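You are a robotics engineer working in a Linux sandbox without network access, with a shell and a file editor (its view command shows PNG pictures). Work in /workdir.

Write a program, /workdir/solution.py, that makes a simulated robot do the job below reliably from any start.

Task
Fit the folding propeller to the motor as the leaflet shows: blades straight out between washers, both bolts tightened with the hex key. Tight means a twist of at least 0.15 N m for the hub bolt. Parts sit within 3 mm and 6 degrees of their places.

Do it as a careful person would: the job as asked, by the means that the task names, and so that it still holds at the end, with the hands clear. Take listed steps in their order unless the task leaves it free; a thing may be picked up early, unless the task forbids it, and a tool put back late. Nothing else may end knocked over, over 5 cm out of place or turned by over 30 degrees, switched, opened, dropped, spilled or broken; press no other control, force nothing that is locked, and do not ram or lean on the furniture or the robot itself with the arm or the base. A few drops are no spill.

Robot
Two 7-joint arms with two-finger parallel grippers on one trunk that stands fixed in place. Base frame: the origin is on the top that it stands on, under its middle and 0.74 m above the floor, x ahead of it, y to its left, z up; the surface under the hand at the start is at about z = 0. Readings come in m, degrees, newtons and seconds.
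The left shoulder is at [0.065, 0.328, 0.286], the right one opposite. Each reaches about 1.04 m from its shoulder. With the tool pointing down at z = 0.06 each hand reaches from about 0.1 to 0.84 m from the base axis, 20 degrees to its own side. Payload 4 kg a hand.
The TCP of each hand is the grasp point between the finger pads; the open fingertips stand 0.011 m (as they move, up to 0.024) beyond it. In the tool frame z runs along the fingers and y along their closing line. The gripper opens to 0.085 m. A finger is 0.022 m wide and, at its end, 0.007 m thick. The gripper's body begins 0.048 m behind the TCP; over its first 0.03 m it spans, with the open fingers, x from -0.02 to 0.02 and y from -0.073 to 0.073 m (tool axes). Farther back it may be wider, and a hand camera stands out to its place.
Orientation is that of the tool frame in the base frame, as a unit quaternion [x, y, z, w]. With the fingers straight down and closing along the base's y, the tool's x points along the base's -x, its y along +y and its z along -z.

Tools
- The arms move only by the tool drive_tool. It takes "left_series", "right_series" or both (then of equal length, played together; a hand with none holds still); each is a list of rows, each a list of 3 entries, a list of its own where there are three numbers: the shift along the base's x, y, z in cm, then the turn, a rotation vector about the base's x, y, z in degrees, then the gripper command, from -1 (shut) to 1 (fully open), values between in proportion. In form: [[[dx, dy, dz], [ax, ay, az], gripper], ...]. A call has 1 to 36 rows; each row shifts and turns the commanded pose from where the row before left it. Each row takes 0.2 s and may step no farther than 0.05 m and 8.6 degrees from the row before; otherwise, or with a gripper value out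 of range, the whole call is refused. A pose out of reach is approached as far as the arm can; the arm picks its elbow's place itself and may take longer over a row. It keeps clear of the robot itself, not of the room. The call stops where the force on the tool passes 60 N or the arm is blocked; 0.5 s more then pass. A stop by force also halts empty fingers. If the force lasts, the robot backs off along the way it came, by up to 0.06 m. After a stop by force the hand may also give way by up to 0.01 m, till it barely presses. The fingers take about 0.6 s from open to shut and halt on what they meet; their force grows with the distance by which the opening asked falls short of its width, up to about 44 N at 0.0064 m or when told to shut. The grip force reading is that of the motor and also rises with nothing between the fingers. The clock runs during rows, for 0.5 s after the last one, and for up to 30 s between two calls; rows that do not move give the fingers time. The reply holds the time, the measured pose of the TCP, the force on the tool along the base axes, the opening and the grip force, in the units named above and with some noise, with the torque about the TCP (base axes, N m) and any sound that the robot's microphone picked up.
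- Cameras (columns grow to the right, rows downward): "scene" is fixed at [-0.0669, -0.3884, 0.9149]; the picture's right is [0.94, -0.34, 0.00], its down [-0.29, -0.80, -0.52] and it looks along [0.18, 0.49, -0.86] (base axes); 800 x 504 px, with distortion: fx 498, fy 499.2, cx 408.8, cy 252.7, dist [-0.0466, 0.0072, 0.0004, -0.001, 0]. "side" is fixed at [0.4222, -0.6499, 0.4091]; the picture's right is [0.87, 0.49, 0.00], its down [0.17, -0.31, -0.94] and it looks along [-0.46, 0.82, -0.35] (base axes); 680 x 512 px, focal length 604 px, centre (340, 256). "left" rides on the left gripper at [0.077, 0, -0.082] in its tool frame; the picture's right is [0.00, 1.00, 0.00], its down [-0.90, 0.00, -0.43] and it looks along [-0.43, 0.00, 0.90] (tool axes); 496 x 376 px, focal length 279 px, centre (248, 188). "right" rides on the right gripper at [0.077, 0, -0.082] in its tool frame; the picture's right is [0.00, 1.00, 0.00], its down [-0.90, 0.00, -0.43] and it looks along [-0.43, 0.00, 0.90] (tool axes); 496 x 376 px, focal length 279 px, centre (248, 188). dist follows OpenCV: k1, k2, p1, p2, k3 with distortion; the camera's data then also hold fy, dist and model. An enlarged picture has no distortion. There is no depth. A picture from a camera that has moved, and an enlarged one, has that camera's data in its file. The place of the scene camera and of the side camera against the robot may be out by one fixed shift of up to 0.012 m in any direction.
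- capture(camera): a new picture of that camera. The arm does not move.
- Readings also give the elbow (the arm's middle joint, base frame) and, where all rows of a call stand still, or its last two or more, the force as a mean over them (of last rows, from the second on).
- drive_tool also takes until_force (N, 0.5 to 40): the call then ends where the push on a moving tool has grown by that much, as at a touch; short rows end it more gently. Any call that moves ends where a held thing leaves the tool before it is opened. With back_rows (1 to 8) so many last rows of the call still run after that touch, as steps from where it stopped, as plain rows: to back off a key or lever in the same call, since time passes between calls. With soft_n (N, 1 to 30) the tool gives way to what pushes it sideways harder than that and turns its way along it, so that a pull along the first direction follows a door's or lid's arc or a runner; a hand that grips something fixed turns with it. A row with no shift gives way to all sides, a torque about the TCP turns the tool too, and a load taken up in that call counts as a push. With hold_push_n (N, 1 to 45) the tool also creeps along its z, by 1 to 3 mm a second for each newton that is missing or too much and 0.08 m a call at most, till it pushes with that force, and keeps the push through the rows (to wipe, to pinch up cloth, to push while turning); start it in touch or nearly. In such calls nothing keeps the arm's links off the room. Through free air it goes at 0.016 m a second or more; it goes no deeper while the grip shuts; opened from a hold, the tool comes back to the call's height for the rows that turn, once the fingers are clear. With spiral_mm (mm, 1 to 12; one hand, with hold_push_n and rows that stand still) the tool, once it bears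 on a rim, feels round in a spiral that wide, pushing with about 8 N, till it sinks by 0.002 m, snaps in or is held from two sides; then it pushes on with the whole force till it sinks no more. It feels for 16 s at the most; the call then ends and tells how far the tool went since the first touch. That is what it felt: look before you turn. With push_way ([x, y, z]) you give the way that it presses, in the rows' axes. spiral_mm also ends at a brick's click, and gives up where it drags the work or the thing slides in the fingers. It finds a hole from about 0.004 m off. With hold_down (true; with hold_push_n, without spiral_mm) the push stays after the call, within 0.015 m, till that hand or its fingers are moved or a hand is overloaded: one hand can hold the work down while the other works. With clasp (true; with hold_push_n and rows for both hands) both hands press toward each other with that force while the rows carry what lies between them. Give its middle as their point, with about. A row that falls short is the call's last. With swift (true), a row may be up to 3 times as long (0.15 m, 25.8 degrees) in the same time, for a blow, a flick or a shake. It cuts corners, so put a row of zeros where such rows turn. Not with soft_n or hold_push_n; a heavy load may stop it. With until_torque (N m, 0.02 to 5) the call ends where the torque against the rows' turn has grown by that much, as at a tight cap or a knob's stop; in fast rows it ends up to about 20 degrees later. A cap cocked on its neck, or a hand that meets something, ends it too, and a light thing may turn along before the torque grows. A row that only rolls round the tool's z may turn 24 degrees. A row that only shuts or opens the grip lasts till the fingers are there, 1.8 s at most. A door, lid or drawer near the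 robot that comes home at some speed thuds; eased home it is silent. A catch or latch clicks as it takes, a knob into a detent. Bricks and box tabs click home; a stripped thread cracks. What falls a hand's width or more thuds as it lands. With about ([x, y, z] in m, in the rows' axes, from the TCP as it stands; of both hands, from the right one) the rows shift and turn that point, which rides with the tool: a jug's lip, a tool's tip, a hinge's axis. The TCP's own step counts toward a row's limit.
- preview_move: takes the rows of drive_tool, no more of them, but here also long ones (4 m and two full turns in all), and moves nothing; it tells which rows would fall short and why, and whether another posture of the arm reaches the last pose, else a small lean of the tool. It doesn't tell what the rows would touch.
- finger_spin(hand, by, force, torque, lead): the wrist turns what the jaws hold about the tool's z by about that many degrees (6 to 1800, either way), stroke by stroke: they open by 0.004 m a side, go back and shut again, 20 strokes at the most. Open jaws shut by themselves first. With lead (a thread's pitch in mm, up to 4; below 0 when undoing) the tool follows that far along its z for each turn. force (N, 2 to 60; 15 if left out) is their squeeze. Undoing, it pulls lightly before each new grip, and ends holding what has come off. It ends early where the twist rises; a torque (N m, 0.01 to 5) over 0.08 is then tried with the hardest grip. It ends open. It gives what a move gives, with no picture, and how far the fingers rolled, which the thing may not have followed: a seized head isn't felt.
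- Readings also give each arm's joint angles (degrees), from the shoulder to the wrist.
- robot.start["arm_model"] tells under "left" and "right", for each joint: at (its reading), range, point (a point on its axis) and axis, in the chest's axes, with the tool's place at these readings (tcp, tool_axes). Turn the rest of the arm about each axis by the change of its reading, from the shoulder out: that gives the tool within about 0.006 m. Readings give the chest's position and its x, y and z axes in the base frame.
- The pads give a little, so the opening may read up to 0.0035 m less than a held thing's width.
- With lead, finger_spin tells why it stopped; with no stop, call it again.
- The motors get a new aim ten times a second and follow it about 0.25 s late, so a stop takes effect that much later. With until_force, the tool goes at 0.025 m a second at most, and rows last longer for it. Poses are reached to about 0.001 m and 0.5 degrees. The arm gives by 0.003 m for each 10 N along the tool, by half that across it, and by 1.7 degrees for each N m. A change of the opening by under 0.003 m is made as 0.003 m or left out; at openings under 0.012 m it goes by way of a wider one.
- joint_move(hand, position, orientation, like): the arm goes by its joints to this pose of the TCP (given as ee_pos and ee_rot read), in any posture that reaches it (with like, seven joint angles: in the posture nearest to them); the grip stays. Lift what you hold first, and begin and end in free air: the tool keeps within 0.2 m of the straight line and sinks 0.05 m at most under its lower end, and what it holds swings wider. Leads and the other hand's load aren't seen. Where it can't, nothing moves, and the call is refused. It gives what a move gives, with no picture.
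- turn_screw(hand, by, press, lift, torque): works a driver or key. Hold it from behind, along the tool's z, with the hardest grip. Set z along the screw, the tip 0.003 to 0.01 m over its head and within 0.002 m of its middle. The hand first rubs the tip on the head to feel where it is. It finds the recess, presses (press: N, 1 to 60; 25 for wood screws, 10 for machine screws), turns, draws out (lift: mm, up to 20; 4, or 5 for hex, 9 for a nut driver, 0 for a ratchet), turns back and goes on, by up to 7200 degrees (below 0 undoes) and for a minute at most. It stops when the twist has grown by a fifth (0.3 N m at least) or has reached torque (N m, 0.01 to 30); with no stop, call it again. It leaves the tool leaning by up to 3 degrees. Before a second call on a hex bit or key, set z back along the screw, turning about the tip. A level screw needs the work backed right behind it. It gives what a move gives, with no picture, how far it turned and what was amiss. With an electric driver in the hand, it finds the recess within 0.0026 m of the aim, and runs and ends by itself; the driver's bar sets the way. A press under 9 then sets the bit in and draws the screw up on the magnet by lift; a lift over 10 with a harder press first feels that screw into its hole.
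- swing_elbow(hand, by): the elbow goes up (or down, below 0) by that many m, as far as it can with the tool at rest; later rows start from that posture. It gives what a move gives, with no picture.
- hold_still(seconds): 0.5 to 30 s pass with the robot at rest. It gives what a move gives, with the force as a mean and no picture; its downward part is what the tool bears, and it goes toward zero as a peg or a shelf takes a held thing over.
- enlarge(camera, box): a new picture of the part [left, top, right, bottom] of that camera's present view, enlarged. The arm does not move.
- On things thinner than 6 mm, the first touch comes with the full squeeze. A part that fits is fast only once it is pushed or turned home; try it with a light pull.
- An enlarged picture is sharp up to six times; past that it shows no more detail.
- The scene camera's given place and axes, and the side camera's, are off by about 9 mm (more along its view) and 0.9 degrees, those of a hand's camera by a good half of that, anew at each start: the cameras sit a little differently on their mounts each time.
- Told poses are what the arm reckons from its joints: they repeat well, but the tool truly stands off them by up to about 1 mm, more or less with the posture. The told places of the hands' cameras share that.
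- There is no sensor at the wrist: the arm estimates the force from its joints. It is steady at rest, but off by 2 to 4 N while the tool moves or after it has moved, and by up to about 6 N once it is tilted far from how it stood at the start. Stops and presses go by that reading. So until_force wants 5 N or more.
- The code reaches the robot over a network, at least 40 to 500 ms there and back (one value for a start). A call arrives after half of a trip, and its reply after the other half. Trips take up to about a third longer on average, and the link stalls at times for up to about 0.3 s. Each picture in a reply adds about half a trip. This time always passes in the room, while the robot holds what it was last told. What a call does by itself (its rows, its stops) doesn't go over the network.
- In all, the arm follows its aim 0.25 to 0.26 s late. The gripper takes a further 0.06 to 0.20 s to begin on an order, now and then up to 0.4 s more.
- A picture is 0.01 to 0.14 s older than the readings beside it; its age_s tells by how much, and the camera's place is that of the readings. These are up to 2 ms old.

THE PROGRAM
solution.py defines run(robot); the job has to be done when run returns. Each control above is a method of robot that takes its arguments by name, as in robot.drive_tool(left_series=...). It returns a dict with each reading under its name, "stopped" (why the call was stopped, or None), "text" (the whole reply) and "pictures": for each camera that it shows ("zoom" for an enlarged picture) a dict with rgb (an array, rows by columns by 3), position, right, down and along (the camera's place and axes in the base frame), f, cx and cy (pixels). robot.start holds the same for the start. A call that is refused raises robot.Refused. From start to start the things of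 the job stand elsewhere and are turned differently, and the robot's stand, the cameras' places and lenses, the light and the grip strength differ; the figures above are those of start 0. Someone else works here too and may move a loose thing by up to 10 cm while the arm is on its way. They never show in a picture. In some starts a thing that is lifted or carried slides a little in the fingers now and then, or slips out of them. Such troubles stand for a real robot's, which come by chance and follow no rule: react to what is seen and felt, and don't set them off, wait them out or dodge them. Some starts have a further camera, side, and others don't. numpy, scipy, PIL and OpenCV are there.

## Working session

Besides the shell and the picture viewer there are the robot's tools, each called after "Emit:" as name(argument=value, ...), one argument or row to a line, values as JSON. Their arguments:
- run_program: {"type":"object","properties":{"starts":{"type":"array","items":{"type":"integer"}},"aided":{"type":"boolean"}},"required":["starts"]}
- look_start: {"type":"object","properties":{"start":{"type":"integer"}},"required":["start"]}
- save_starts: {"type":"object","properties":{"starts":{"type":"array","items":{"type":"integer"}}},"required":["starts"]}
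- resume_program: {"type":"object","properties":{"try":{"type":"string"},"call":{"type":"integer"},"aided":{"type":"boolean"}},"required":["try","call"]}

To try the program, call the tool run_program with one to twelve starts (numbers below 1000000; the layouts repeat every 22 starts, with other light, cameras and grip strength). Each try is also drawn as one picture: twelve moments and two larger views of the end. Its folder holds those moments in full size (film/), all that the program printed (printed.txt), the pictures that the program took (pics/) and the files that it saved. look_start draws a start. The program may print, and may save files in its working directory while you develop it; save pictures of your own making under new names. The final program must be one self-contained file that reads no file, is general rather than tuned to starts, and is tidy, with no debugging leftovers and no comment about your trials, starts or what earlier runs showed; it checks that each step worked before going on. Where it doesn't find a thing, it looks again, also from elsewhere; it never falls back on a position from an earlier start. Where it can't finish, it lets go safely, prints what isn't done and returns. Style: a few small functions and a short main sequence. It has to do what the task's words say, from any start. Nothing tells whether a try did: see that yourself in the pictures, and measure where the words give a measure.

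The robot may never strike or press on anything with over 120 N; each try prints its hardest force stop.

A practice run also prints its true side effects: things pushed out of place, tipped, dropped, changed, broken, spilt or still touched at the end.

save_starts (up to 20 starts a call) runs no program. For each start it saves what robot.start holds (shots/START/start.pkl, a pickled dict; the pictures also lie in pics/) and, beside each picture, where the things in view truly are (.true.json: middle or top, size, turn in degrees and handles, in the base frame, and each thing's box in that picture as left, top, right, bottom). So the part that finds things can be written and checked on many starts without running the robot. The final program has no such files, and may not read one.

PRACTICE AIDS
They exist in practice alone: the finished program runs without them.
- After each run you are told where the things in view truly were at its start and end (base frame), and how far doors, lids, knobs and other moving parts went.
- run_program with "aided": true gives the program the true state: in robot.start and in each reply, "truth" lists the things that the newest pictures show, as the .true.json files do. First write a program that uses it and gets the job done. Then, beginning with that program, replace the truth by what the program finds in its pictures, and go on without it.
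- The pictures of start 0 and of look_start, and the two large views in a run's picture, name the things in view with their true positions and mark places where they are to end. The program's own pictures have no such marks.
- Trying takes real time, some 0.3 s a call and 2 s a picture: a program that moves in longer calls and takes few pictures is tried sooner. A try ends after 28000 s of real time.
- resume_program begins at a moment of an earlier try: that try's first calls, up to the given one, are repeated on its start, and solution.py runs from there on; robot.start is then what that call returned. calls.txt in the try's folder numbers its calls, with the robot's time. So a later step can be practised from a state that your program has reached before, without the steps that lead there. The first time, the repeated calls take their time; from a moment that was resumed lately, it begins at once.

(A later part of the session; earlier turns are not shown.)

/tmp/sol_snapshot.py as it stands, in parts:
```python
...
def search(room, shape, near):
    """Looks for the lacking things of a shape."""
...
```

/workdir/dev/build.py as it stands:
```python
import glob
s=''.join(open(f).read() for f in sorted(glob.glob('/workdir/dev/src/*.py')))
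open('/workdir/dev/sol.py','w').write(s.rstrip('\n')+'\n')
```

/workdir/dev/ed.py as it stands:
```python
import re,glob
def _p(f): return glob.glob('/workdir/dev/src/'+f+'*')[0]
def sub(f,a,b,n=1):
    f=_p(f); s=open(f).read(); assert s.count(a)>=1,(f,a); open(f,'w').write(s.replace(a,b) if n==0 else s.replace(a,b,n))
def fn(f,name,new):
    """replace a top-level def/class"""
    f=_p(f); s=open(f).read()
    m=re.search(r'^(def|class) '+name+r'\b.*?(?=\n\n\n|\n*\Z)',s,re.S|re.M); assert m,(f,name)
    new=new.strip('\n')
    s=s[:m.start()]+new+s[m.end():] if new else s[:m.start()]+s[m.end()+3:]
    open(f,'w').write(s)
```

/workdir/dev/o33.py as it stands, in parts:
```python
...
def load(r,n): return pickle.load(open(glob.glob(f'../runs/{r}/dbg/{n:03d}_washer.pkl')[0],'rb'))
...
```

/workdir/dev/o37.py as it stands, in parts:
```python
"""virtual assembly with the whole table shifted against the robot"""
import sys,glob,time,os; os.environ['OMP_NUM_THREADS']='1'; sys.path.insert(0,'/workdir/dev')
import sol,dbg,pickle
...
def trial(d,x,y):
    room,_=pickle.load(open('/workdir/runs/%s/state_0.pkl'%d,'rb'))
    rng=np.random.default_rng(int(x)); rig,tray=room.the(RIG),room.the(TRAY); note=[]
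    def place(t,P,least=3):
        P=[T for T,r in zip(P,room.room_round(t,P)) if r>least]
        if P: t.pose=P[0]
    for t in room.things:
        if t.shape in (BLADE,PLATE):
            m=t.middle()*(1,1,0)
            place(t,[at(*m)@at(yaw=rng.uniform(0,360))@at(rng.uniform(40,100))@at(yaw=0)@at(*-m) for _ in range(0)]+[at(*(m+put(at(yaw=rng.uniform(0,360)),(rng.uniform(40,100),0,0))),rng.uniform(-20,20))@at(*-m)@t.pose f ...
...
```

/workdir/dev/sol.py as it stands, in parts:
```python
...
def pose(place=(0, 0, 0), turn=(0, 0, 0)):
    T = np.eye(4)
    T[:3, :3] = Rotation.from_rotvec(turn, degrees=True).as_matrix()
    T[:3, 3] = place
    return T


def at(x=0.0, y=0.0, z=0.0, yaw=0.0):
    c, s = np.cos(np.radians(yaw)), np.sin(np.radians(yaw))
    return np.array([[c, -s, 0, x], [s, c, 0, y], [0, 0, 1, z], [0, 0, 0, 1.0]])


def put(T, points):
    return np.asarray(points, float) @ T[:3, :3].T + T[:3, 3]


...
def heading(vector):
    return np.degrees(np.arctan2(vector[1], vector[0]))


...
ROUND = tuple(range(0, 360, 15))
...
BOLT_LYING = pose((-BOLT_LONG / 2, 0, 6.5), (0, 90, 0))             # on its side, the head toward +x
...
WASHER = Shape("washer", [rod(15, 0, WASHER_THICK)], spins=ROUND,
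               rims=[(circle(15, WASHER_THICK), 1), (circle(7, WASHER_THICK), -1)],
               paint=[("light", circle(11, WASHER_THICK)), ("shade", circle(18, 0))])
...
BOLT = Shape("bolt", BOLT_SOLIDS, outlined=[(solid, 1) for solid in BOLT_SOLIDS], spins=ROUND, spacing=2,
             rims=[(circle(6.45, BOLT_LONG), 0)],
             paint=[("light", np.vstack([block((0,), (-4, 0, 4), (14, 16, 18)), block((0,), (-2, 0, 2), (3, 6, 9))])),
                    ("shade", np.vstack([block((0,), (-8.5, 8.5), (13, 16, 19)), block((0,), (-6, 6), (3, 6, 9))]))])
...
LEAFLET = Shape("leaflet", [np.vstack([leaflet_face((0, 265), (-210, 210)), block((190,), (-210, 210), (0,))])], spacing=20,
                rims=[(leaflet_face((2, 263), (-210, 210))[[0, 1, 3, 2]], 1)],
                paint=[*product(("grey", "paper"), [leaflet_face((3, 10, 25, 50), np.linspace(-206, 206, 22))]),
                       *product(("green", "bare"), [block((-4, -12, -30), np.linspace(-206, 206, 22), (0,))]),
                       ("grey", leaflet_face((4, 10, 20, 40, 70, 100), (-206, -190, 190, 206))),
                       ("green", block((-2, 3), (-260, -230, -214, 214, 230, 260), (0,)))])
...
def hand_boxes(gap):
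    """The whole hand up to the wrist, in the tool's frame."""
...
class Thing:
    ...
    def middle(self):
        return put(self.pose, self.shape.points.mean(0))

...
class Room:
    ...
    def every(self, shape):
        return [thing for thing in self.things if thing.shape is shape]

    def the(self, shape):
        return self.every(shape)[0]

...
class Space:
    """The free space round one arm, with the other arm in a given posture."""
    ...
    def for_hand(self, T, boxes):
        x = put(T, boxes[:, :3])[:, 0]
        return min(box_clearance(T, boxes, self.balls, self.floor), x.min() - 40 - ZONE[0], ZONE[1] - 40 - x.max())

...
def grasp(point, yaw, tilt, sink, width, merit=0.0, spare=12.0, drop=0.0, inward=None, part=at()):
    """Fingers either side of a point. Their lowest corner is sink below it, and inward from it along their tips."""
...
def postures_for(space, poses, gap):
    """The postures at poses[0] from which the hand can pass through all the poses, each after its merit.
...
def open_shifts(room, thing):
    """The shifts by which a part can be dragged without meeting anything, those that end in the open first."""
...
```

Emit:
run_program(
  starts=[110,111,112,113,115,117,118,123,127,129],
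  aided=true,
)

```text
start 110: the program ran to its end; ended at 1375 s after 579 calls; force stops 0; side effects: none; picture: runs/077_start110/film.png
truly, at the start (base frame, m): propeller blade middle [0.197, 0.548, 0.007], turned 4.0 degrees; nylon washer middle [0.055, -0.075, 0.016], turned -90.0 degrees; nylon washer middle [0.102, -0.075, 0.016], turned -90.0 degrees; propeller blade middle [0.192, 0.681, 0.007], turned 6.0 degrees; nylon washer middle [0.055, -0.125, 0.016], turned -90.0 degrees; nylon washer middle [0.102, -0.125, 0.016], turned -90.0 degrees; clamp plate middle [0.098, -0.218, 0.004], turned -146.0 degrees; hub bolt middle [0.145, -0.075, 0.015], turned -90.0 degrees; hub bolt middle [0.171, -0.114, 0.012], turned -83.0 degrees; t-handle hex key middle [0.205, -0.1, 0.066], turned -90.0 degrees; leaflet middle [0.467, 0.18, 0.133], turned -84.0 degrees; tape measure middle [0.52, -0.27, 0.033], turned -107.0 degrees
truly, at the end (base frame, m): propeller blade middle [0.155, 0.386, 0.061], turned 90.0 degrees; nylon washer middle [0.155, 0.223, 0.053], turned -105.0 degrees; nylon washer middle [0.155, 0.277, 0.053], turned -58.0 degrees; propeller blade middle [0.154, 0.114, 0.061], turned -91.0 degrees; nylon washer middle [0.155, 0.224, 0.065], turned 99.0 degrees; nylon washer middle [0.155, 0.277, 0.065], turned 115.0 degrees; clamp plate middle [0.155, 0.25, 0.07], turned 90.0 degrees; hub bolt middle [0.155, 0.223, 0.072], turned -5.0 degrees; hub bolt middle [0.155, 0.277, 0.072], turned -31.0 degrees
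calls 579 time 1374.6 cpu 103

start 111: the program ran to its end; ended at 1536 s after 728 calls; force stops 0; side effects: none; picture: runs/077_start111/film.png
truly, at the start (base frame, m): propeller blade middle [0.184, -0.017, 0.007], turned 163.0 degrees; nylon washer middle [0.245, 0.575, 0.016], turned 90.0 degrees; nylon washer middle [0.198, 0.575, 0.016], turned 90.0 degrees; propeller blade middle [0.203, -0.157, 0.007], turned -12.0 degrees; nylon washer middle [0.245, 0.625, 0.016], turned 90.0 degrees; nylon washer middle [0.198, 0.625, 0.016], turned 90.0 degrees; clamp plate middle [0.262, 0.17, 0.004], turned -158.0 degrees; hub bolt middle [0.137, 0.566, 0.012], turned 32.0 degrees; hub bolt middle [0.157, 0.605, 0.012], turned -40.0 degrees; t-handle hex key middle [0.095, 0.6, 0.066], turned 90.0 degrees
truly, at the end (base frame, m): propeller blade middle [0.145, 0.387, 0.061], turned 90.0 degrees; nylon washer middle [0.145, 0.223, 0.053], turned -57.0 degrees; nylon washer middle [0.146, 0.277, 0.053], turned 48.0 degrees; propeller blade middle [0.145, 0.113, 0.061], turned -90.0 degrees; nylon washer middle [0.145, 0.223, 0.065], turned 63.0 degrees; nylon washer middle [0.145, 0.277, 0.065], turned 108.0 degrees; clamp plate middle [0.145, 0.25, 0.07], turned -90.0 degrees; hub bolt middle [0.145, 0.277, 0.072], turned 11.0 degrees; hub bolt middle [0.145, 0.223, 0.072], turned -129.0 degrees
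calls 728 time 1536.1 cpu 128

start 112: the program ran to its end; ended at 1518 s after 824 calls; force stops 0; side effects: none; picture: runs/077_start112/film.png
truly, at the start (base frame, m): propeller blade middle [0.226, 0.511, 0.007], turned -34.0 degrees; nylon washer middle [0.055, -0.075, 0.016], turned -90.0 degrees; nylon washer middle [0.122, -0.071, 0.012], turned -87.0 degrees; propeller blade middle [0.135, 0.707, 0.007], turned 24.0 degrees; nylon washer middle [0.055, -0.125, 0.016], turned -90.0 degrees; nylon washer middle [0.102, -0.125, 0.016], turned -90.0 degrees; clamp plate middle [0.032, 0.178, 0.004], turned 147.0 degrees; hub bolt middle [0.168, -0.077, 0.012], turned 68.0 degrees; hub bolt middle [0.145, -0.125, 0.015], turned -90.0 degrees; leaflet middle [0.387, 0.182, 0.133], turned -94.0 degrees; t-handle hex key middle [0.205, -0.1, 0.066], turned -90.0 degrees; washer carton middle [0.545, 0.755, 0.035], turned -86.0 degrees
truly, at the end (base frame, m): propeller blade middle [0.155, 0.387, 0.061], turned 90.0 degrees; nylon washer middle [0.155, 0.277, 0.053], turned -43.0 degrees; nylon washer middle [0.155, 0.223, 0.065], turned 6.0 degrees; propeller blade middle [0.155, 0.114, 0.061], turned -90.0 degrees; nylon washer middle [0.155, 0.278, 0.065], turned 120.0 degrees; nylon washer middle [0.155, 0.223, 0.053], turned 103.0 degrees; clamp plate middle [0.155, 0.25, 0.07], turned 90.0 degrees; hub bolt middle [0.155, 0.277, 0.072], turned -55.0 degrees; hub bolt middle [0.155, 0.223, 0.072], turned -11.0 degrees
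Trying again: the washer has moved.
calls 824 time 1517.8 cpu 130

start 113: the program ran to its end; ended at 1723 s after 768 calls; force stops 0; side effects: none; picture: runs/077_start113/film.png
truly, at the start (base frame, m): propeller blade middle [0.262, 0.03, 0.007], turned -13.0 degrees; nylon washer middle [0.055, -0.575, 0.016], turned -90.0 degrees; nylon washer middle [0.102, -0.575, 0.016], turned -90.0 degrees; propeller blade middle [0.245, 0.218, 0.007], turned 47.0 degrees; nylon washer middle [0.055, -0.625, 0.016], turned -90.0 degrees; nylon washer middle [0.102, -0.625, 0.016], turned -90.0 degrees; clamp plate middle [0.056, -0.119, 0.004], turned -58.0 degrees; hub bolt middle [0.145, -0.575, 0.015], turned -90.0 degrees; hub bolt middle [0.164, -0.625, 0.012], turned -15.0 degrees; t-handle hex key middle [0.205, -0.6, 0.066], turned -90.0 degrees; leaflet middle [0.431, -0.37, 0.133], turned -78.0 degrees
truly, at the end (base frame, m): propeller blade middle [0.155, -0.387, 0.061], turned -90.0 degrees; nylon washer middle [0.155, -0.223, 0.053], turned 61.0 degrees; nylon washer middle [0.155, -0.278, 0.053], turned 51.0 degrees; propeller blade middle [0.156, -0.114, 0.061], turned 90.0 degrees; nylon washer middle [0.155, -0.223, 0.065], turned 71.0 degrees; nylon washer middle [0.155, -0.277, 0.065], turned 30.0 degrees; clamp plate middle [0.155, -0.25, 0.07], turned 90.0 degrees; hub bolt middle [0.155, -0.223, 0.072], turned 9.0 degrees; hub bolt middle [0.155, -0.277, 0.072], turned -89.0 degrees; t-handle hex key middle [0.206, -0.599, 0.066], turned 90.0 degrees
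Trying again: the right arm finds no free way.
calls 768 time 1723.4 cpu 132

start 115: the program ran to its end; ended at 2070 s after 906 calls; force stops 0; side effects: none; picture: runs/077_start115/film.png
truly, at the start (base frame, m): propeller blade middle [0.174, 0.548, 0.007], turned -1.0 degrees; nylon washer middle [0.055, -0.075, 0.016], turned -90.0 degrees; nylon washer middle [0.102, -0.075, 0.016], turned -90.0 degrees; propeller blade middle [0.173, 0.7, 0.007], turned 158.0 degrees; nylon washer middle [0.055, -0.125, 0.016], turned -90.0 degrees; nylon washer middle [0.102, -0.125, 0.016], turned -90.0 degrees; clamp plate middle [0.025, 0.141, 0.004], turned 59.0 degrees; hub bolt middle [0.145, -0.075, 0.015], turned -90.0 degrees; hub bolt middle [0.149, -0.107, 0.011], turned 100.0 degrees; washer carton middle [0.545, 0.755, 0.035], turned -86.0 degrees; t-handle hex key middle [0.205, -0.1, 0.066], turned -90.0 degrees; leaflet middle [0.315, 0.222, 0.133], turned -90.0 degrees; tape measure middle [0.52, -0.27, 0.033], turned -107.0 degrees
truly, at the end (base frame, m): propeller blade middle [0.155, 0.386, 0.061], turned 90.0 degrees; nylon washer middle [0.154, 0.223, 0.065], turned -40.0 degrees; nylon washer middle [0.155, 0.277, 0.053], turned -71.0 degrees; propeller blade middle [0.154, 0.114, 0.061], turned -90.0 degrees; nylon washer middle [0.155, 0.277, 0.065], turned 118.0 degrees; nylon washer middle [0.155, 0.223, 0.053], turned 75.0 degrees; clamp plate middle [0.155, 0.25, 0.07], turned -90.0 degrees; hub bolt middle [0.155, 0.223, 0.072], turned -3.0 degrees; hub bolt middle [0.155, 0.277, 0.072], turned -156.0 degrees
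Trying again: the washer has moved.
calls 906 time 2069.6 cpu 209

start 117: the program ran to its end; ended at 1764 s after 832 calls; force stops 0; side effects: none; picture: runs/077_start117/film.png
truly, at the start (base frame, m): propeller blade middle [0.176, -0.504, 0.007], turned -148.0 degrees; nylon washer middle [0.245, 0.075, 0.016], turned 90.0 degrees; nylon washer middle [0.198, 0.075, 0.016], turned 90.0 degrees; propeller blade middle [0.096, -0.687, 0.007], turned -177.0 degrees; nylon washer middle [0.245, 0.125, 0.016], turned 90.0 degrees; nylon washer middle [0.198, 0.125, 0.016], turned 90.0 degrees; clamp plate middle [0.063, -0.21, 0.004], turned -107.0 degrees; hub bolt middle [0.155, 0.075, 0.015], turned 90.0 degrees; hub bolt middle [0.139, 0.126, 0.012], turned 37.0 degrees
truly, at the end (base frame, m): propeller blade middle [0.145, -0.386, 0.061], turned -90.0 degrees; nylon washer middle [0.144, -0.223, 0.053], turned -58.0 degrees; nylon washer middle [0.145, -0.277, 0.053], turned 120.0 degrees; propeller blade middle [0.145, -0.113, 0.061], turned 90.0 degrees; nylon washer middle [0.145, -0.223, 0.065], turned -122.0 degrees; nylon washer middle [0.145, -0.277, 0.065], turned 141.0 degrees; clamp plate middle [0.145, -0.25, 0.07], turned -90.0 degrees; hub bolt middle [0.145, -0.223, 0.072], turned -152.0 degrees; hub bolt middle [0.145, -0.277, 0.072], turned 105.0 degrees
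calls 832 time 1763.8 cpu 122

start 118: the program ran to its end; ended at 1294 s after 557 calls; force stops 0; side effects: none; picture: runs/077_start118/film.png
truly, at the start (base frame, m): propeller blade middle [0.176, -0.569, 0.007], turned 177.0 degrees; nylon washer middle [0.295, 0.075, 0.016], turned 90.0 degrees; nylon washer middle [0.249, 0.075, 0.016], turned 90.0 degrees; propeller blade middle [0.226, -0.736, 0.007], turned -50.0 degrees; nylon washer middle [0.295, 0.125, 0.016], turned 90.0 degrees; nylon washer middle [0.248, 0.125, 0.016], turned 90.0 degrees; clamp plate middle [0.314, -0.44, 0.004], turned -15.0 degrees; hub bolt middle [0.205, 0.075, 0.015], turned 90.0 degrees; hub bolt middle [0.184, 0.12, 0.012], turned 23.0 degrees; t-handle hex key middle [0.145, 0.1, 0.066], turned 90.0 degrees
truly, at the end (base frame, m): propeller blade middle [0.195, -0.387, 0.061], turned -90.0 degrees; nylon washer middle [0.195, -0.223, 0.053], turned 178.0 degrees; nylon washer middle [0.195, -0.278, 0.053], turned -61.0 degrees; propeller blade middle [0.195, -0.114, 0.061], turned 90.0 degrees; nylon washer middle [0.195, -0.224, 0.065], turned -163.0 degrees; nylon washer middle [0.195, -0.277, 0.065], turned -121.0 degrees; clamp plate middle [0.194, -0.25, 0.07], turned 90.0 degrees; hub bolt middle [0.195, -0.223, 0.072], turned 105.0 degrees; hub bolt middle [0.195, -0.277, 0.072], turned -21.0 degrees
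Trying again: the bolt has moved.
calls 557 time 1293.5 cpu 122

start 123: the program ran to its end; ended at 2079 s after 962 calls; force stops 0; side effects: none; picture: runs/077_start123/film.png
truly, at the start (base frame, m): propeller blade middle [0.19, -0.524, 0.007], turned 154.0 degrees; nylon washer middle [0.245, 0.075, 0.016], turned 90.0 degrees; nylon washer middle [0.198, 0.075, 0.016], turned 90.0 degrees; propeller blade middle [0.212, -0.679, 0.007], turned -160.0 degrees; nylon washer middle [0.245, 0.125, 0.016], turned 90.0 degrees; nylon washer middle [0.198, 0.125, 0.016], turned 90.0 degrees; clamp plate middle [0.265, -0.094, 0.004], turned -36.0 degrees; hub bolt middle [0.134, 0.076, 0.012], turned 143.0 degrees; hub bolt middle [0.138, 0.115, 0.012], turned 156.0 degrees
truly, at the end (base frame, m): propeller blade middle [0.145, -0.386, 0.061], turned -90.0 degrees; nylon washer middle [0.145, -0.223, 0.053], turned -148.0 degrees; nylon washer middle [0.145, -0.278, 0.053], turned 120.0 degrees; propeller blade middle [0.145, -0.114, 0.061], turned 90.0 degrees; nylon washer middle [0.145, -0.223, 0.065], turned 33.0 degrees; nylon washer middle [0.145, -0.277, 0.065], turned 136.0 degrees; clamp plate middle [0.145, -0.25, 0.07], turned -90.0 degrees; hub bolt middle [0.145, -0.277, 0.072], turned 58.0 degrees; hub bolt middle [0.145, -0.223, 0.072], turned 174.0 degrees
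Trying again: the bolt has moved.
Trying again: the bolt has moved.
Trying again: the bolt has moved.
calls 962 time 2078.6 cpu 263

start 127: the program ran to its end; ended at 1867 s after 1020 calls; force stops 0; side effects: none; picture: runs/077_start127/film.png
truly, at the start (base frame, m): propeller blade middle [0.076, 0.54, 0.007], turned -19.0 degrees; nylon washer middle [0.055, -0.075, 0.016], turned -90.0 degrees; nylon washer middle [0.102, -0.075, 0.016], turned -90.0 degrees; propeller blade middle [0.119, 0.742, 0.007], turned 127.0 degrees; nylon washer middle [0.055, -0.125, 0.016], turned -90.0 degrees; nylon washer middle [0.102, -0.125, 0.016], turned -90.0 degrees; clamp plate middle [0.208, 0.027, 0.004], turned -138.0 degrees; hub bolt middle [0.145, -0.075, 0.015], turned -90.0 degrees; hub bolt middle [0.145, -0.125, 0.015], turned -90.0 degrees; washer carton middle [0.545, 0.755, 0.035], turned -86.0 degrees; t-handle hex key middle [0.205, -0.1, 0.066], turned -90.0 degrees; leaflet middle [0.374, 0.343, 0.133], turned -74.0 degrees; tape measure middle [0.52, -0.27, 0.033], turned -107.0 degrees
truly, at the end (base frame, m): propeller blade middle [0.154, 0.114, 0.061], turned -91.0 degrees; nylon washer middle [0.155, 0.276, 0.053], turned -55.0 degrees; nylon washer middle [0.155, 0.223, 0.053], turned -106.0 degrees; propeller blade middle [0.154, 0.386, 0.061], turned 90.0 degrees; nylon washer middle [0.154, 0.277, 0.065], turned 116.0 degrees; nylon washer middle [0.155, 0.223, 0.065], turned 103.0 degrees; clamp plate middle [0.154, 0.25, 0.07], turned 90.0 degrees; hub bolt middle [0.155, 0.223, 0.072], turned 18.0 degrees; hub bolt middle [0.155, 0.277, 0.072], turned 14.0 degrees
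calls 1020 time 1866.7 cpu 150

start 129: the program ran to its end; ended at 3138 s after 1485 calls; force stops 0; side effects: none; picture: runs/077_start129/film.png
truly, at the start (base frame, m): propeller blade middle [0.158, -0.124, 0.007], turned -4.0 degrees; nylon washer middle [0.295, 0.525, 0.016], turned 90.0 degrees; nylon washer middle [0.248, 0.525, 0.016], turned 90.0 degrees; propeller blade middle [0.128, -0.219, 0.007], turned -173.0 degrees; nylon washer middle [0.295, 0.575, 0.016], turned 90.0 degrees; nylon washer middle [0.248, 0.575, 0.016], turned 90.0 degrees; clamp plate middle [0.322, 0.248, 0.004], turned 113.0 degrees; hub bolt middle [0.205, 0.525, 0.015], turned 90.0 degrees; hub bolt middle [0.205, 0.575, 0.015], turned 90.0 degrees; t-handle hex key middle [0.145, 0.55, 0.066], turned 90.0 degrees
truly, at the end (base frame, m): propeller blade middle [0.195, 0.337, 0.061], turned 90.0 degrees; nylon washer middle [0.194, 0.173, 0.065], turned 165.0 degrees; nylon washer middle [0.195, 0.227, 0.053], turned -15.0 degrees; propeller blade middle [0.195, 0.063, 0.061], turned -90.0 degrees; nylon washer middle [0.195, 0.227, 0.065], turned 64.0 degrees; nylon washer middle [0.195, 0.173, 0.053], turned 1.0 degrees; clamp plate middle [0.195, 0.2, 0.07], turned 90.0 degrees; hub bolt middle [0.195, 0.173, 0.072], turned -68.0 degrees; hub bolt middle [0.195, 0.227, 0.072], turned -69.0 degrees; t-handle hex key middle [0.145, 0.55, 0.066], turned -90.0 degrees
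Trying again: the washer has moved.
calls 1485 time 3138.0 cpu 310
```

```bash
cd /workdir; python3 dev/dr.py '077_start129' '077_start127' '077_start123' '077_start115' '077_start113' | cut -c1-420 | grep -v "^$"; cat /tmp/o37.txt | cut -c1-190 | sed 's/^07._start//; s/ True / /; s/ False / /; s/key[lr]/k/g' | awk '{ if (NF>11 || /GIVEUP|TIMEOUT|NOPLAN|NONE|Error/) print; else n++ } END {print n " plain"}'
```

```text
== 077_start113
F[162 -624 11]90° 
50 S1 p !feel_down 
244 S9 p !travel(the right arm finds no free way) p p 
343 S10 p F p F T p F p T !set_down F[340 -557 10]89° p !travel F[295 -579 10]91° p
calls 768 time 1723.4 cpu 132
== 077_start115
69 S2 p !travel F[67 -45 6]18° p 
209 S6 drag F[125 -46 7]16° p !pick(the washer has moved) p 
327 S9 p p !pick F[301 -142 6]90° p p 
474 S10 p !key_round F[154 222 80]0° 
527 S8 
527 S10 p F T F f p
calls 906 time 2069.6 cpu 209
== 077_start123
F[134 76 11]90° 
244 S6 p !pick F[240 118 18]37° p !pick F[262 105 6]0° p !pick F[248 99 6]0° p !pick F[255 99 6]0° p !pick F[273 112 8]2° p !pick F[291 87 1]0° p 
425 S8 p !pick(the bolt has moved) p !pick(the bolt has moved) p p !pick(the bolt has moved) p !pick F[140 114 11]74° p p p 
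552 S9 p p 
638 S10 p T F T
calls 962 time 2078.6 cpu 263
== 077_start127
83 S3 p !pick F[57 539 6]0° p 
134 S4 p !travel F[173 729 6]0° p 
250 S7 drag F[262 29 4]0° p 
371 S10 p F p F F p T F p F T
calls 1020 time 1866.7 cpu 150
== 077_start129
64 S2 p !travel F[195 305 9]0° p !pick F[191 302 9]0° p !set_down F[89 137 14]90° p 
256 S6 drag F[90 125 3]13° p !pick(the washer has moved) p !pick F[85 122 1]0° p p 
415 S10 p F F p T p F F f !set_down F[72 493 8]87° p !set_down F[64 580 9]91° p p !set_down F[82 547 9]89° p !pick F[96 555 8]87° p p !set_down !travel(the left arm finds no free way) F[98 509 8]87° p p !set_down F[121 568 15]99° p p !set_down F[41 522 9]89° p p
calls 1485 time 3138.0 cpu 310
68 4 S8r S8r S9 drag S9 drag S9r S9r S10 drag S10 drag S10r k60 k180 358s
91 11 S6 NOPLAN S6 NOPLAN S6 NOPLAN S6 NOPLAN S6 NOPLAN S6 NOPLAN S6 NOPLAN S6 NOPLAN S6 NOPLAN S6 NOPLAN S6 NOPLAN S6 NOPLAN S6 NOPLAN GIVEUP [  -4. -367.    0.] -66 57s
93 23 S3r S8r S8r S9 NOPLAN S9 NOPLAN S9 NOPLAN S9 NOPLAN S9 NOPLAN S9 NOPLAN S9 NOPLAN S9 NOPLAN S9 NOPLAN S9 NOPLAN S9 NOPLAN S9 NOPLAN S9 NOPLAN GIVEUP [266.  10.   6.] -14
94 31 S9 NOPLAN S9 NOPLAN S9 NOPLAN S9 NOPLAN S9 NOPLAN S9 NOPLAN S9 NOPLAN S9 NOPLAN S9 NOPLAN S9 NOPLAN S9 NOPLAN S9 NOPLAN S9 NOPLAN GIVEUP [-21. -78.   6.] 28 72s
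95 32 S7 drag S8r S8r S9 drag S9r S9r k60 k120 24s
33 plain
```

```bash
cd /workdir; awk -F'[][]' '$2>=800' runs/077_start129/trace.txt | grep "found\|pick \|!!\|gap\|drag\| set \|feel\|STOPPED\|check_key\|TEXT\|look_again" | sed 's/  */ /g; s/; the commanded.*//' | cut -c1-135 | sed -n '/set_down/,$p' | head -75
```

```text
[834] !! in set_down : a hex key is lost
[849] found [ 64. 580. 9.] slant 91 TRUE-seen [ 0.8 -1.4 -0.7] yaw 0.3 tilt 90.0
[858] pick hex key l m-3.8 t21 yaw154 at [-22. 622. 10.] w 6.5 18.5
[863] #140 look_again hex key q0.92 n201 [ 0.2 -0.7 -2.7 -1.9 -1.9 -0. ] TRUE-seen [ 0.6 -0.7 -0.7] yaw 0.3 tilt 90.0
[866] feel False short 0.2 F [-1. -1. 0.] 
[868] gap 6.6
[868] set l m-1.8 t25 yaw-158 at [207. 675. 3.]
[871] feel True short 3.2 F [ 1. -2. -0.] z 5.0
[875] #141 look_again hex key q0.78 n201 [ 0.7 0.2 0.1 0. -0. 0.2] TRUE-seen [-0.4 -0.8 2.7] yaw 0.4 tilt 90.0
[875] pick hex key l m-5.5 t-32 yaw-157 at [208. 675. 3.] w 6.5 16.5
[878] #142 look_again hex key q0.76 n238 [ 0. 0. 0.2 0. -0. 0.1] TRUE-seen [-0.4 -0.9 2.5] yaw 0.4 tilt 90.0
[881] feel False short 0.3 F [ 0. -2. 1.] 
[883] gap 6.6
[883] set l m-4.9 t55 yaw-0 at [146. 551. 6.]
[893] #144 check_key_hold held key q0.85 n223 [-2.2 -2. -0.1 -0.9 1.3 0.5] TRUE-seen [3. 0.3 0.4] yaw -0.6 tilt 3.0
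[895] #145 check_key_hold held key q0.86 n221 [-0.4 -1.9 -0.2 -0.9 0.4 0.7] TRUE-seen [ 2.2 -0.1 0.3] yaw -0.5 tilt 3.0
[897] #146 check_key_hold held key q0.86 n211 [ 0.5 -0.1 0.2 -0. 0. 0.4] TRUE-seen [ 0.9 -0.6 -0.1] yaw -0.2 tilt 3.0
[899] #147 check_key_hold held key q0.81 n218 [ 1.9 -0.6 0.1 -0.3 -0.7 0.7] TRUE-seen [-0. -0.3 -0.2] yaw -0.7 tilt 3.0
[901] #148 check_key_hold held key q0.86 n224 [-1.9 -2.1 -0.3 -0.9 1.1 0.7] TRUE-seen [3.1 0.3 0.6] yaw -0.7 tilt 3.0
[903] feel True short 39.4 F [ 1. -2. 1.] z 44.9
[908] #150 check_key_hold held key q0.83 n219 [-0.7 -0.5 0.1 -0.3 0.3 -0. ] TRUE-seen [ 2.7 -0.9 0.4] yaw 0.0 tilt 3.0
[910] #151 check_key_hold held key q0.82 n209 [ 1.9 2.2 -0.2 1.4 -1.1 -1. ] TRUE-seen [ 1. -1.6 0. ] yaw 1.1 tilt 3.0
[912] #152 check_key_hold held key q0.90 n216 [-0.7 -2.1 -0.4 -1.4 0.3 0.7] TRUE-seen [ 1.7 -0.3 0.1] yaw -0.5 tilt 3.0
[914] feel True short 38.8 F [ 1. -1. 0.] z 44.3
[917] feel True short 39.1 F [ 2. -2. 3.] z 44.6
[920] feel True short 39.0 F [ 2. -2. 2.] z 44.5
[923] feel True short 39.0 F [-1. -1. 1.] z 44.5
[926] feel True short 39.0 F [-0. -2. -0.] z 44.5
[929] feel True short 38.6 F [ 1. -2. 0.] z 44.1
[932] feel True short 38.9 F [ 0. -3. 0.] z 44.4
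[937] #154 check_key_hold held key q0.84 n224 [ 0.2 0.7 0.4 0.6 -0.1 -0.2] TRUE-seen [1.7 0.1 0.7] yaw -0.6 tilt 3.0
[939] #155 check_key_hold held key q0.86 n214 [-0.4 3.1 0.4 2. 0.3 -1. ] TRUE-seen [ 1.7 -1.7 0.7] yaw 0.1 tilt 3.0
[941] #156 check_key_hold held key q0.85 n223 [-1.8 0.3 0. 0.2 1. -0.2] TRUE-seen [ 2.6 -0.3 0.6] yaw -0.8 tilt 3.0
[943] #157 check_key_hold held key q0.88 n219 [ 0.3 1.2 0.5 0.9 -0.1 -0.5] TRUE-seen [ 2. -0.9 0.1] yaw -0.4 tilt 3.0
[945] feel True short 39.3 F [ 2. -1. 1.] z 44.8
[948] feel True short 39.5 F [ 1. -2. 1.] z 45.0
[951] feel True short 39.3 F [-0. -2. 1.] z 44.8
[954] feel True short 39.4 F [ 0. -2. 2.] z 44.9
[957] feel True short 39.2 F [ 0. -1. 2.] z 44.7
[960] feel True short 39.3 F [ 0. -2. 2.] z 44.8
[963] feel True short 39.4 F [-0. -2. 2.] z 44.9
[966] feel True short 39.3 F [ 1. -1. 2.] z 44.8
[971] #159 check_key_hold held key q0.84 n222 [-1.1 -0.9 0. -0.5 0.6 0.3] TRUE-seen [ 1.8 -0.2 -0.1] yaw -0.2 tilt 3.0
[973] #160 check_key_hold held key q0.83 n212 [ 1.4 2. -0.3 1.3 -0.8 -0.6] TRUE-seen [ 1.1 -1. 0.2] yaw 0.9 tilt 3.0
[975] #161 check_key_hold held key q0.87 n220 [-0.7 -0.7 -0. -0.4 0.4 0.4] TRUE-seen [1.8 0.1 0.3] yaw -0.3 tilt 3.0
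[977] #162 check_key_hold held key q0.86 n221 [-0.1 -1.3 0. -0.8 0. 0.5] TRUE-seen [ 2.2 -0.1 -0.1] yaw -0.2 tilt 3.0
[979] #163 check_key_hold held key q0.88 n220 [-1.9 -0.9 -0.2 -0.5 0.9 0.4] TRUE-seen [ 2.1 -1. 0.2] yaw -0.3 tilt 3.0
[981] feel False short -0.6 F [ 6. -1. 0.] z 4.7
[987] #164 look_again hex key q0.17 n247 [-1.9 -0.6 0. 0. -0. -0.2] TRUE-seen [-30.8 10.4 -57. ] yaw 26.3 tilt 90.0
[987] !! in set_down : a hex key is lost
[1005] found [ 82. 547. 9.] slant 89 TRUE-seen [ 0.3 -1.4 0.5] yaw 0.2 tilt 90.0
[1012] pick hex key l m-4.1 t33 yaw26 at [168. 589. 8.] w 6.5 18.5
[1017] #170 look_again hex key q0.93 n195 [ 0.3 -0.1 6.4 0.9 -2.5 -0. ] TRUE-seen [ 0. -1.3 -3.1] yaw 0.2 tilt 90.0
[1020] feel False short -0.2 F [ 0. -3. -1.] 
[1022] STOPPED drive_tool stopped in row 5 (left hand): the held thing left the tool
[1022] !! in pick : a hex key is lost
[1038] found [ 96. 555. 8.] slant 87 TRUE-seen [ 0.2 -1. 2.5] yaw -0.5 tilt 90.0
[1047] pick hex key l m-4.9 t25 yaw115 at [182. 596. 3.] w 18 30.0
[1051] #176 look_again hex key q0.80 n217 [-0.9 0.9 0. 0. -0. 0.8] TRUE-seen [ 0.7 -1.2 2.5] yaw -1.2 tilt 90.0
[1054] feel False short -0.2 F [ 1. -2. -1.] 
[1056] gap 17.9
[1056] set l m-3.8 t25 yaw-75 at [206. 661. 3.]
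[1063] REFUSED joint_move it found no way there; nothing moved left [ -74. 21. -20. 135. 83. 17. -104.] from [-78. 17. -4. 141. 64. -4.
[1067] feel False short 1.5 F [-1. -2. 5.] z 3.9
[1071] #177 look_again hex key q0.82 n217 [ 0.5 -0.3 0.1 0. -0. 0.5] TRUE-seen [-1.9 0.3 2.7] yaw -0.2 tilt 90.0
[1071] pick hex key l m-8.1 t-32 yaw-165 at [206. 661. 3.] w 6.5 16.5
[1074] #178 look_again hex key q0.72 n237 [-0.7 1.7 0.2 0. -0. -0.5] TRUE-seen [-1.3 -0.9 2.4] yaw 0.2 tilt 90.0
[1077] feel False short 0.1 F [-1. -2. -0.] 
[1079] gap 6.6
[1079] set l m-4.5 t55 yaw-0 at [146. 551. 6.]
[1090] #180 check_key_hold held key q0.80 n215 [ 0.5 2.4 -0.1 1.3 0. -0.5] TRUE-seen [ 2. -1.3 0.2] yaw 0.6 tilt 3.0
[1092] #181 check_key_hold held key q0.81 n213 [ 0.3 1.1 -0.2 0.5 0.2 0.1] TRUE-seen [ 1.1 -0.3 -0.3] yaw 0.0 tilt 3.0
[1094] #182 check_key_hold held key q0.84 n217 [-0.4 1.8 -0.1 0.9 0.5 -0.2] TRUE-seen [ 1.6 -1.4 0.2] yaw 0.3 tilt 3.0
[1096] TEXT heard: thud
[1101] #183 look_again hex key q0.12 n246 [ 3.4 0. -0. -0. -0. -0.2] TRUE-seen [-18.1 -34.3 -57. ] yaw 16.2 tilt 90.0
```

```bash
cd /workdir; grep -h "look_again hex key" runs/0[5-7]*/trace.txt | grep -E "tilt (8|9)[0-9]\.0" | sed -E 's/.*TRUE-seen \[ *([-0-9.]+) +([-0-9.]+) +([-0-9.]+) *\].*tilt ([0-9]+).*/\4 \3/' | awk '{k=$1; n[k]++; z[k]=z[k]" "$2} END {for (k in n) print k, n[k], substr(z[k],1,200)}'; grep -n "KEY_LYING" dev/src/*.py | cut -c1-190; sed -n '/^def rounded/,/^$/p' dev/src/a_geometry.py; grep -n "def near_truth" -A12 dev/dbg.py | cut -c1-200
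```

```text
90 49  -0.2 -57. 2.8 2.7 2.5 0.9 2.7 2.6 0.5 -0.4 2.2 -1. -56.5 4.7 -51.9 -0.4 2.7 2.5 -7.3 -4.7 2.7 2.7 2.5 2.3 2.8 2.5 0. -56.5 1.6 -0.5 -56.6 2.4 -57. -0.7 2.7 2.5 -57. -3.1 2.5 2.7 2.4 -57. 2.4 2.7 2.6 
91 1  3.7
92 1  4.7
99 3  -0.3 -46. -1.8
dev/src/b_shapes.py:82:KEY_LYING = pose((-85, 0, 3.0), (0, 87, 0)) @ at(yaw=90)            # on its side, with the handle flat
dev/src/b_shapes.py:120:LYING_KEY = fallen_key("lying key", KEY_LYING, block(35 * ALONG, (6,), (KEY_LONG - 13, KEY_LONG - 5)))
dev/src/b_shapes.py:123:LYING = {BOLT: BOLT_LYING, KEY: KEY_LYING}      # things that are used upright
dev/src/b_shapes.py:125:    BLADE: [(BLADE, at())], PLATE: [(PLATE, at())], KEY: [(KEY, at()), (LYING_KEY, KEY_LYING), (UPENDED_KEY, KEY_UPENDED)]}
dev/src/f_planning.py:76:    by_shaft = [grasp((x, 0, 10), way, tilt, 8, 6.5, x / 10, part=KEY_LYING) for x, way, tilt in product((-5, -35), (0, 180), TILTS)]
dev/src/f_planning.py:77:    return by_shaft + [grasp((28, y, 18), way, tilt, 12, 18, -3, part=KEY_LYING)
dev/src/g_finding.py:40:    level = any(abs(slant(T) - slant(S)) < 0.4 for S in (at(), BOLT_LYING, BOLT_TIPPED, KEY_LYING, KEY_UPENDED))
def rounded(solid, radius):
    """A solid grown by a radius on all sides."""
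    ways = np.array([way for way in product((-1, 0, 1), repeat=3) if any(way)])
    return (solid[:, None] + radius * ways / norm(ways, axis=1)[:, None]).reshape(-1, 3)

23:def near_truth(shape,T):
24-    if not R[0] or shape.points is None: return ''
25-    c=put(T,shape.boxes[:,:3].mean(0) if 0 else (shape.points.max(0)+shape.points.min(0))/2)
26-    k={'washer':'washer','blade':'blade','clamp plate':'plate','bolt':'bolt','hex key':'key','held key':'key'}.get(shape.name)
27-    ts=[t for t in R[0].truth if k and k in t['name']]
28-    if not ts: return ''
29-    t=min(ts,key=lambda t:norm(1000*np.array(t['centre'])-c))
30-    return 'TRUE-seen %s yaw %.1f tilt %.1f'%((1000*np.array(t['centre'])-c).round(1),(t['yaw']-heading(T[:,0])+90)%180-90,t['tilt'])
31-_match=sol.match
32-def match(view,shape,guesses,reach,doubt,hidden=()):
33-    fit=_match(view,shape,guesses,reach,doubt,hidden)
34-    if view.focal>300 and not QUIET[0] and fit.seen>11:
35-        if shape is HELD_KEY: guesses=[guesses[10],*guesses]
```

```bash
cd /workdir/dev; cat > e1.py <<'E'
from ed import *
sub('b_shapes','KEY_LYING = pose((-85, 0, 3.0), (0, 87, 0)) @ at(yaw=90)            # on its side, with the handle flat','KEY_LYING = pose((-85, 0, 9), (0, 90, 0)) @ at(yaw=90)              # on the flat of its handle')
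E
python3 e1.py; python3 build.py; grep -h "look_again bolt\|stray bolt" ../runs/07[5-7]*/trace.txt | grep "f1" | sed -E 's/.*tilt ([0-9]+).*/\1/' | sort -n | uniq -c | tr '\n' ' '; cat > o38.py <<'E'
import sys,os,time; os.environ['OMP_NUM_THREADS']='1'
import sol,dbg,pickle
from sol import *
for d,shape,T in (('076_start91',WASHER,at(-4,-367)),('075_start93',BOLT,at(266,10,0,-140)@at(10)@BOLT_LYING),('076_start94',BOLT,at(-21,-78,0,28)@at(10)@BOLT_LYING)):
    room,_=pickle.load(open('/workdir/runs/%s/state_0.pkl'%d,'rb'))
    t=room.every(shape)[0]; t.pose=T
    top = t.middle() * (1, 1, 0) + (0, 0, put(t.pose, t.shape.points)[:, 2].max())
    print(d,t.middle().round(),room.the(LEAFLET).pose[:3,3].round(),round(heading(room.the(LEAFLET).pose[:,0])),'shifts',len(open_shifts(room,t)))
    for tilt in (0,20,35,45,55,65,72,-20,-35,-50):
        o=[]
        for arm in room.arms:
            sp=Space(room,arm,without=t)
            tools=[inv(grasp(top,yaw,tilt,0,0).in_hand) for yaw in ROUND]
            o.append((sum(sp.for_hand(T,hand_boxes(0))>.5 for T in tools),sum(bool(postures_for(sp,[T],0)) for T in tools)))
        print('  tilt',tilt,[(int(a),b) for a,b in o])
E
python3 o38.py; cat /tmp/o37.txt | tail -n +39 | cut -c1-190 | sed 's/^07._start//; s/ True / /; s/ False / /; s/key[lr]/k/g; s/\(S[0-9]* NOPLAN \)\{2,\}/NOPLAN.. /' | awk '{ if (NF>13 || /GIVEUP|TIMEOUT|NOPLAN|NONE|Error/) print; else n++ } END {print n " plain"}'
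```

```text
     83 0       6 74      35 89     119 90       6 180 076_start91 [  -4. -367.    1.] [ 336. -391.    0.] 13 shifts 4
  tilt 0 [(0, 0), (0, 0)]
  tilt 20 [(0, 0), (0, 0)]
  tilt 35 [(0, 0), (0, 0)]
  tilt 45 [(0, 0), (0, 0)]
  tilt 55 [(0, 0), (0, 0)]
  tilt 65 [(0, 0), (0, 0)]
  tilt 72 [(0, 0), (0, 0)]
  tilt -20 [(0, 0), (0, 0)]
  tilt -35 [(0, 0), (0, 0)]
  tilt -50 [(0, 0), (0, 0)]
075_start93 [257.   2.   6.] [216. 224.   0.] 0 shifts 18
  tilt 0 [(0, 0), (0, 0)]
  tilt 20 [(0, 0), (0, 0)]
  tilt 35 [(0, 0), (0, 0)]
  tilt 45 [(0, 0), (0, 0)]
  tilt 55 [(0, 0), (0, 0)]
  tilt 65 [(0, 0), (0, 0)]
  tilt 72 [(0, 0), (0, 0)]
  tilt -20 [(0, 0), (0, 0)]
  tilt -35 [(0, 0), (0, 0)]
  tilt -50 [(0, 0), (0, 0)]
076_start94 [-10. -72.   6.] [295. 127.  -0.] 7 shifts 5
  tilt 0 [(0, 0), (0, 0)]
  tilt 20 [(0, 0), (0, 0)]
  tilt 35 [(0, 0), (0, 0)]
  tilt 45 [(0, 0), (0, 0)]
  tilt 55 [(0, 0), (0, 0)]
  tilt 65 [(3, 0), (3, 0)]
  tilt 72 [(3, 0), (3, 0)]
  tilt -20 [(0, 0), (0, 0)]
  tilt -35 [(0, 0), (0, 0)]
  tilt -50 [(0, 0), (0, 0)]
3 plain
```

```bash
cd /workdir; cat dev/res.sh; cat dev/multistress.py; grep "STEP" runs/077_start129/trace.txt | tail -12 | cut -c1-60 | head -4; grep "STEP" runs/077_start113/trace.txt | tail -3 | cut -c1-60; grep "STEP" runs/076_start94/trace.txt | tail -5 | cut -c1-60
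```

```text
#!/bin/bash
# res.sh folder step
cat > /workdir/solution.py <<EOT
import sys,os; os.environ['OMP_NUM_THREADS']='1'; sys.path.insert(0,'/workdir/dev')
import sol,dbg,time; dbg.hook()
def run(robot):
    dbg.resume(robot,'$1',$2)
EOT
grep "STEP $2" /workdir/runs/$1/trace.txt
import sys,os; os.environ['OMP_NUM_THREADS']='1'; sys.path.insert(0,'/workdir/dev')
import sol,dbg,time,stress; dbg.hook(); dbg.CAP[0]=1700
def run(robot):
    r=dbg.Counting(robot); stress.install(r,rate=.55,most=2,quick=True)
    try: sol.run(r)
    except SystemError as e: print(e)
    print('calls',r.n,'time',r.t,'cpu %.0f'%time.process_time())
[738] STEP 19 put the key in its tube 10 t 1671 cpu 148
[858] STEP 20 put the key in its tube 10 t 1890 cpu 177
[875] STEP 21 put the key in its tube 10 t 1923 cpu 179
[1012] STEP 22 put the key in its tube 10 t 2172 cpu 217
[574] STEP 14 tighten a bolt 10 t 1236 cpu 108
[676] STEP 15 put the key in its tube 10 t 1479 cpu 118
[728] STEP 16 put the key in its tube 10 t 1629 cpu 127
[251] STEP 9 fit a bolt 8 t 584 cpu 53
[274] STEP 10 fit a bolt 9 t 636 cpu 55
[303] STEP 11 tighten a bolt 10 t 703 cpu 59
[338] STEP 12 put the key in its tube 10 t 802 cpu 74
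[370] STEP 13 tighten a bolt 10 t 871 cpu 79
```

```bash
cd /workdir; dev/res.sh 077_start129 19
```

```text
[738] STEP 19 put the key in its tube 10 t 1671 cpu 148
```

Emit:
resume_program(
  try="077_start129",
  call=738,
  aided=true,
)

```text
start 129: the program ran to its end; ended at 2034 s after 158 calls; force stops 0; side effects: none; picture: runs/078_start129/film.png
truly, at the start (base frame, m): propeller blade middle [0.158, -0.124, 0.007], turned -4.0 degrees; nylon washer middle [0.295, 0.525, 0.016], turned 90.0 degrees; nylon washer middle [0.248, 0.525, 0.016], turned 90.0 degrees; propeller blade middle [0.128, -0.219, 0.007], turned -173.0 degrees; nylon washer middle [0.295, 0.575, 0.016], turned 90.0 degrees; nylon washer middle [0.248, 0.575, 0.016], turned 90.0 degrees; clamp plate middle [0.322, 0.248, 0.004], turned 113.0 degrees; hub bolt middle [0.205, 0.525, 0.015], turned 90.0 degrees; hub bolt middle [0.205, 0.575, 0.015], turned 90.0 degrees; t-handle hex key middle [0.145, 0.55, 0.066], turned 90.0 degrees
truly, at the end (base frame, m): propeller blade middle [0.195, 0.337, 0.061], turned 90.0 degrees; nylon washer middle [0.194, 0.173, 0.065], turned 165.0 degrees; nylon washer middle [0.195, 0.227, 0.053], turned -15.0 degrees; propeller blade middle [0.195, 0.063, 0.061], turned -90.0 degrees; nylon washer middle [0.195, 0.227, 0.065], turned 64.0 degrees; nylon washer middle [0.195, 0.173, 0.053], turned 1.0 degrees; clamp plate middle [0.195, 0.2, 0.07], turned 90.0 degrees; hub bolt middle [0.195, 0.173, 0.072], turned -68.0 degrees; hub bolt middle [0.195, 0.227, 0.072], turned -69.0 degrees; t-handle hex key middle [0.145, 0.55, 0.066], turned 90.0 degrees
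```

```bash
cd /workdir; grep "found\|pick \|!!\|drag\| set \|feel\|STOPPED\|check_key\|TEXT\|look_again" runs/078_start129/trace.txt | sed 's/  */ /g; s/; the commanded.*//' | cut -c1-135 | head -50
```

```text
[738] pick hex key l m-9.0 t-37 yaw-169 at [-22. 476. 3.] w 6.5 16.5
[742] #1 look_again hex key q0.81 n243 [ 1.6 0.8 -4.7 1.1 -2.5 -0.4] TRUE-seen [-1.9 -1. 4.3] yaw -0.1 tilt 90.0
[745] feel False short -0.4 F [ 0. -1. 1.] 
[747] set l m-5.0 t50 yaw-0 at [145. 551. 6.]
[757] #3 check_key_hold held key q0.90 n205 [-1.1 -0. -0.8 -0.5 0.3 -0.2] TRUE-seen [ 4.8 -1.2 0.5] yaw -0.8 tilt 5.0
[759] feel True short -0.2 F [ 3. -2. 0.] z 5.1
[760] TEXT heard: thud, thud
[765] #4 look_again hex key q0.04 n236 [-2.8 0.1 -0. -0. 0. -0.1] TRUE-seen [-238.9 -6.8 -57. ] yaw 24.1 tilt 90.0
[765] !! in set_down : a hex key is lost
[786] found [-65. 560. 9.] slant 90 
[795] pick hex key l m-4.0 t25 yaw114 at [-152. 521. 9.] w 18 30.0
[801] #12 look_again hex key q0.73 n258 [-2.1 3. 0. 0. -0. 0.4] TRUE-seen [ 2.8 -5.5 -0.1] yaw -0.4 tilt 90.0
[804] feel False short -0.5 F [-1. -1. -2.] 
[806] set l m-3.2 t25 yaw137 at [ 24. 631. 9.]
[818] feel True short 7.2 F [ 1. -4. -0.] z 15.4
[822] #13 look_again hex key q0.93 n266 [ 3.7 -3.6 0.1 0. -0. -0.1] TRUE-seen [ 0.5 -1.1 -0.1] yaw 0.0 tilt 90.0
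[822] pick hex key l m-5.0 t-35 yaw-133 at [ 28. 628. 9.] w 6.5 16.5
[825] #14 look_again hex key q0.73 n240 [ 0.3 0.8 0.2 0. -0. -0.2] TRUE-seen [ 0.1 -1.8 -0.3] yaw 0.2 tilt 90.0
[828] feel False short -0.4 F [-1. -2. 1.] 
[830] set l m-4.8 t55 yaw-0 at [146. 551. 6.]
[841] #16 check_key_hold held key q0.93 n216 [-0.4 -0.8 -0.1 -0.2 0.3 0.3] TRUE-seen [-1.5 -0.7 0.2] yaw -0.1 tilt 0.0
[843] feel False short -0.6 F [ 1. -2. 3.] z 4.9
[849] #17 look_again hex key q0.82 n248 [ 0.6 0.2 0.2 0. -0. -0.4] TRUE-seen [-1.2 -0.7 -0.1] yaw 0.4 tilt 0.0
[849] pick hex key l m-9.2 t-15 yaw-90 at [146. 552. 5.] w 18 30.0
[852] #18 look_again hex key q0.90 n135 [-1. 0.6 -0.1 -0. -0. 0.4] TRUE-seen [-0.3 -1.3 -0. ] yaw 0.1 tilt 0.0
[855] feel False short -0.6 F [-0. -1. -1.] 
[863] #20 check_key_hold held key q0.94 n155 [-0.2 -0.3 0.5 0.1 0.1 0.2] TRUE-seen [-0.7 1. -0.6] yaw -0.1 tilt 0.0
[865] feel True short 8.5 F [-1. -3. 2.] z 75.1
[868] feel True short 2.8 F [ 1. -2. -0.] z 82.4
[872] set l m-9.2 t-15 yaw-90 at [145. 552. 5.]
[878] #23 check_key_hold held key q0.99 n154 [ 0.2 -0.3 -0.3 0.1 0. 0.1] TRUE-seen [ 0.7 -0.5 -0.3] yaw -0.0 tilt 0.0
[880] feel False short 0.7 F [-1. -3. 1.] z 4.8
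[884] #24 look_again hex key q0.87 n134 [-0. -0.3 -0.1 -0. -0. 0.1] TRUE-seen [-0.5 -1.4 0. ] yaw -0.0 tilt 0.0
```

```bash
cd /workdir; python3 - <<'E'
import re,glob,numpy as np
o={}
for d in sorted(glob.glob('runs/06[4-9]*')+glob.glob('runs/07*')):
    try: L=[re.sub(r'\s+',' ',l) for l in open(d+'/trace.txt')]
    except: continue
    for i,l in enumerate(L):
        m=re.search(r'\] found \[(.*?)\] slant (\d+) TRUE-seen \[(.*?)\].*tilt (\d+)',l)
        if not m: continue
        for x in L[i+1:i+14]:
            if '] found' in x: break
            n=re.search(r'look_again (blade|hex key|clamp plate) q(\S+) n\d+ \[(.*?)\] TRUE-seen \[(.*?)\].*tilt (\d+)',x)
            if n:
                s=np.array(n[3].split(),float); a=np.array(m[3].split(),float); b=np.array(n[4].split(),float)
                if abs(s[3:5]).max()>.25 and np.linalg.norm(b)<25: o.setdefault(n[1],[]).append('%s/%s z%.0f>%.0f t%.0f'%(m[2],m[4],a[2],b[2],np.linalg.norm(s[3:5])))
                break
for k,v in o.items(): print(k,len(v),'; '.join(v))
E
```

```text
hex key 18 98/99 z1>-0 t0; 36/180 z10>3 t1; 89/90 z-0>0 t1; 82/90 z-3>5 t2; 2/2 z0>1 t2; 2/0 z1>0 t1; 3/2 z0>3 t3; 92/90 z-3>-7 t2; 81/90 z-3>-5 t4; 82/90 z-2>3 t3; 132/133 z0>1 t0; 2/0 z1>2 t1; 89/90 z-1>2 t3; 91/90 z-1>-0 t1; 91/90 z-1>-1 t3; 89/90 z0>-3 t3; 99/99 z-0>-2 t4; 89/90 z0>0 t2
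clamp plate 1 7/6 z-0>1 t1
blade 5 20/21 z1>4 t2; 12/11 z1>0 t1; 3/4 z-2>-1 t6; 6/7 z2>-1 t2; 14/15 z1>-1 t2
```

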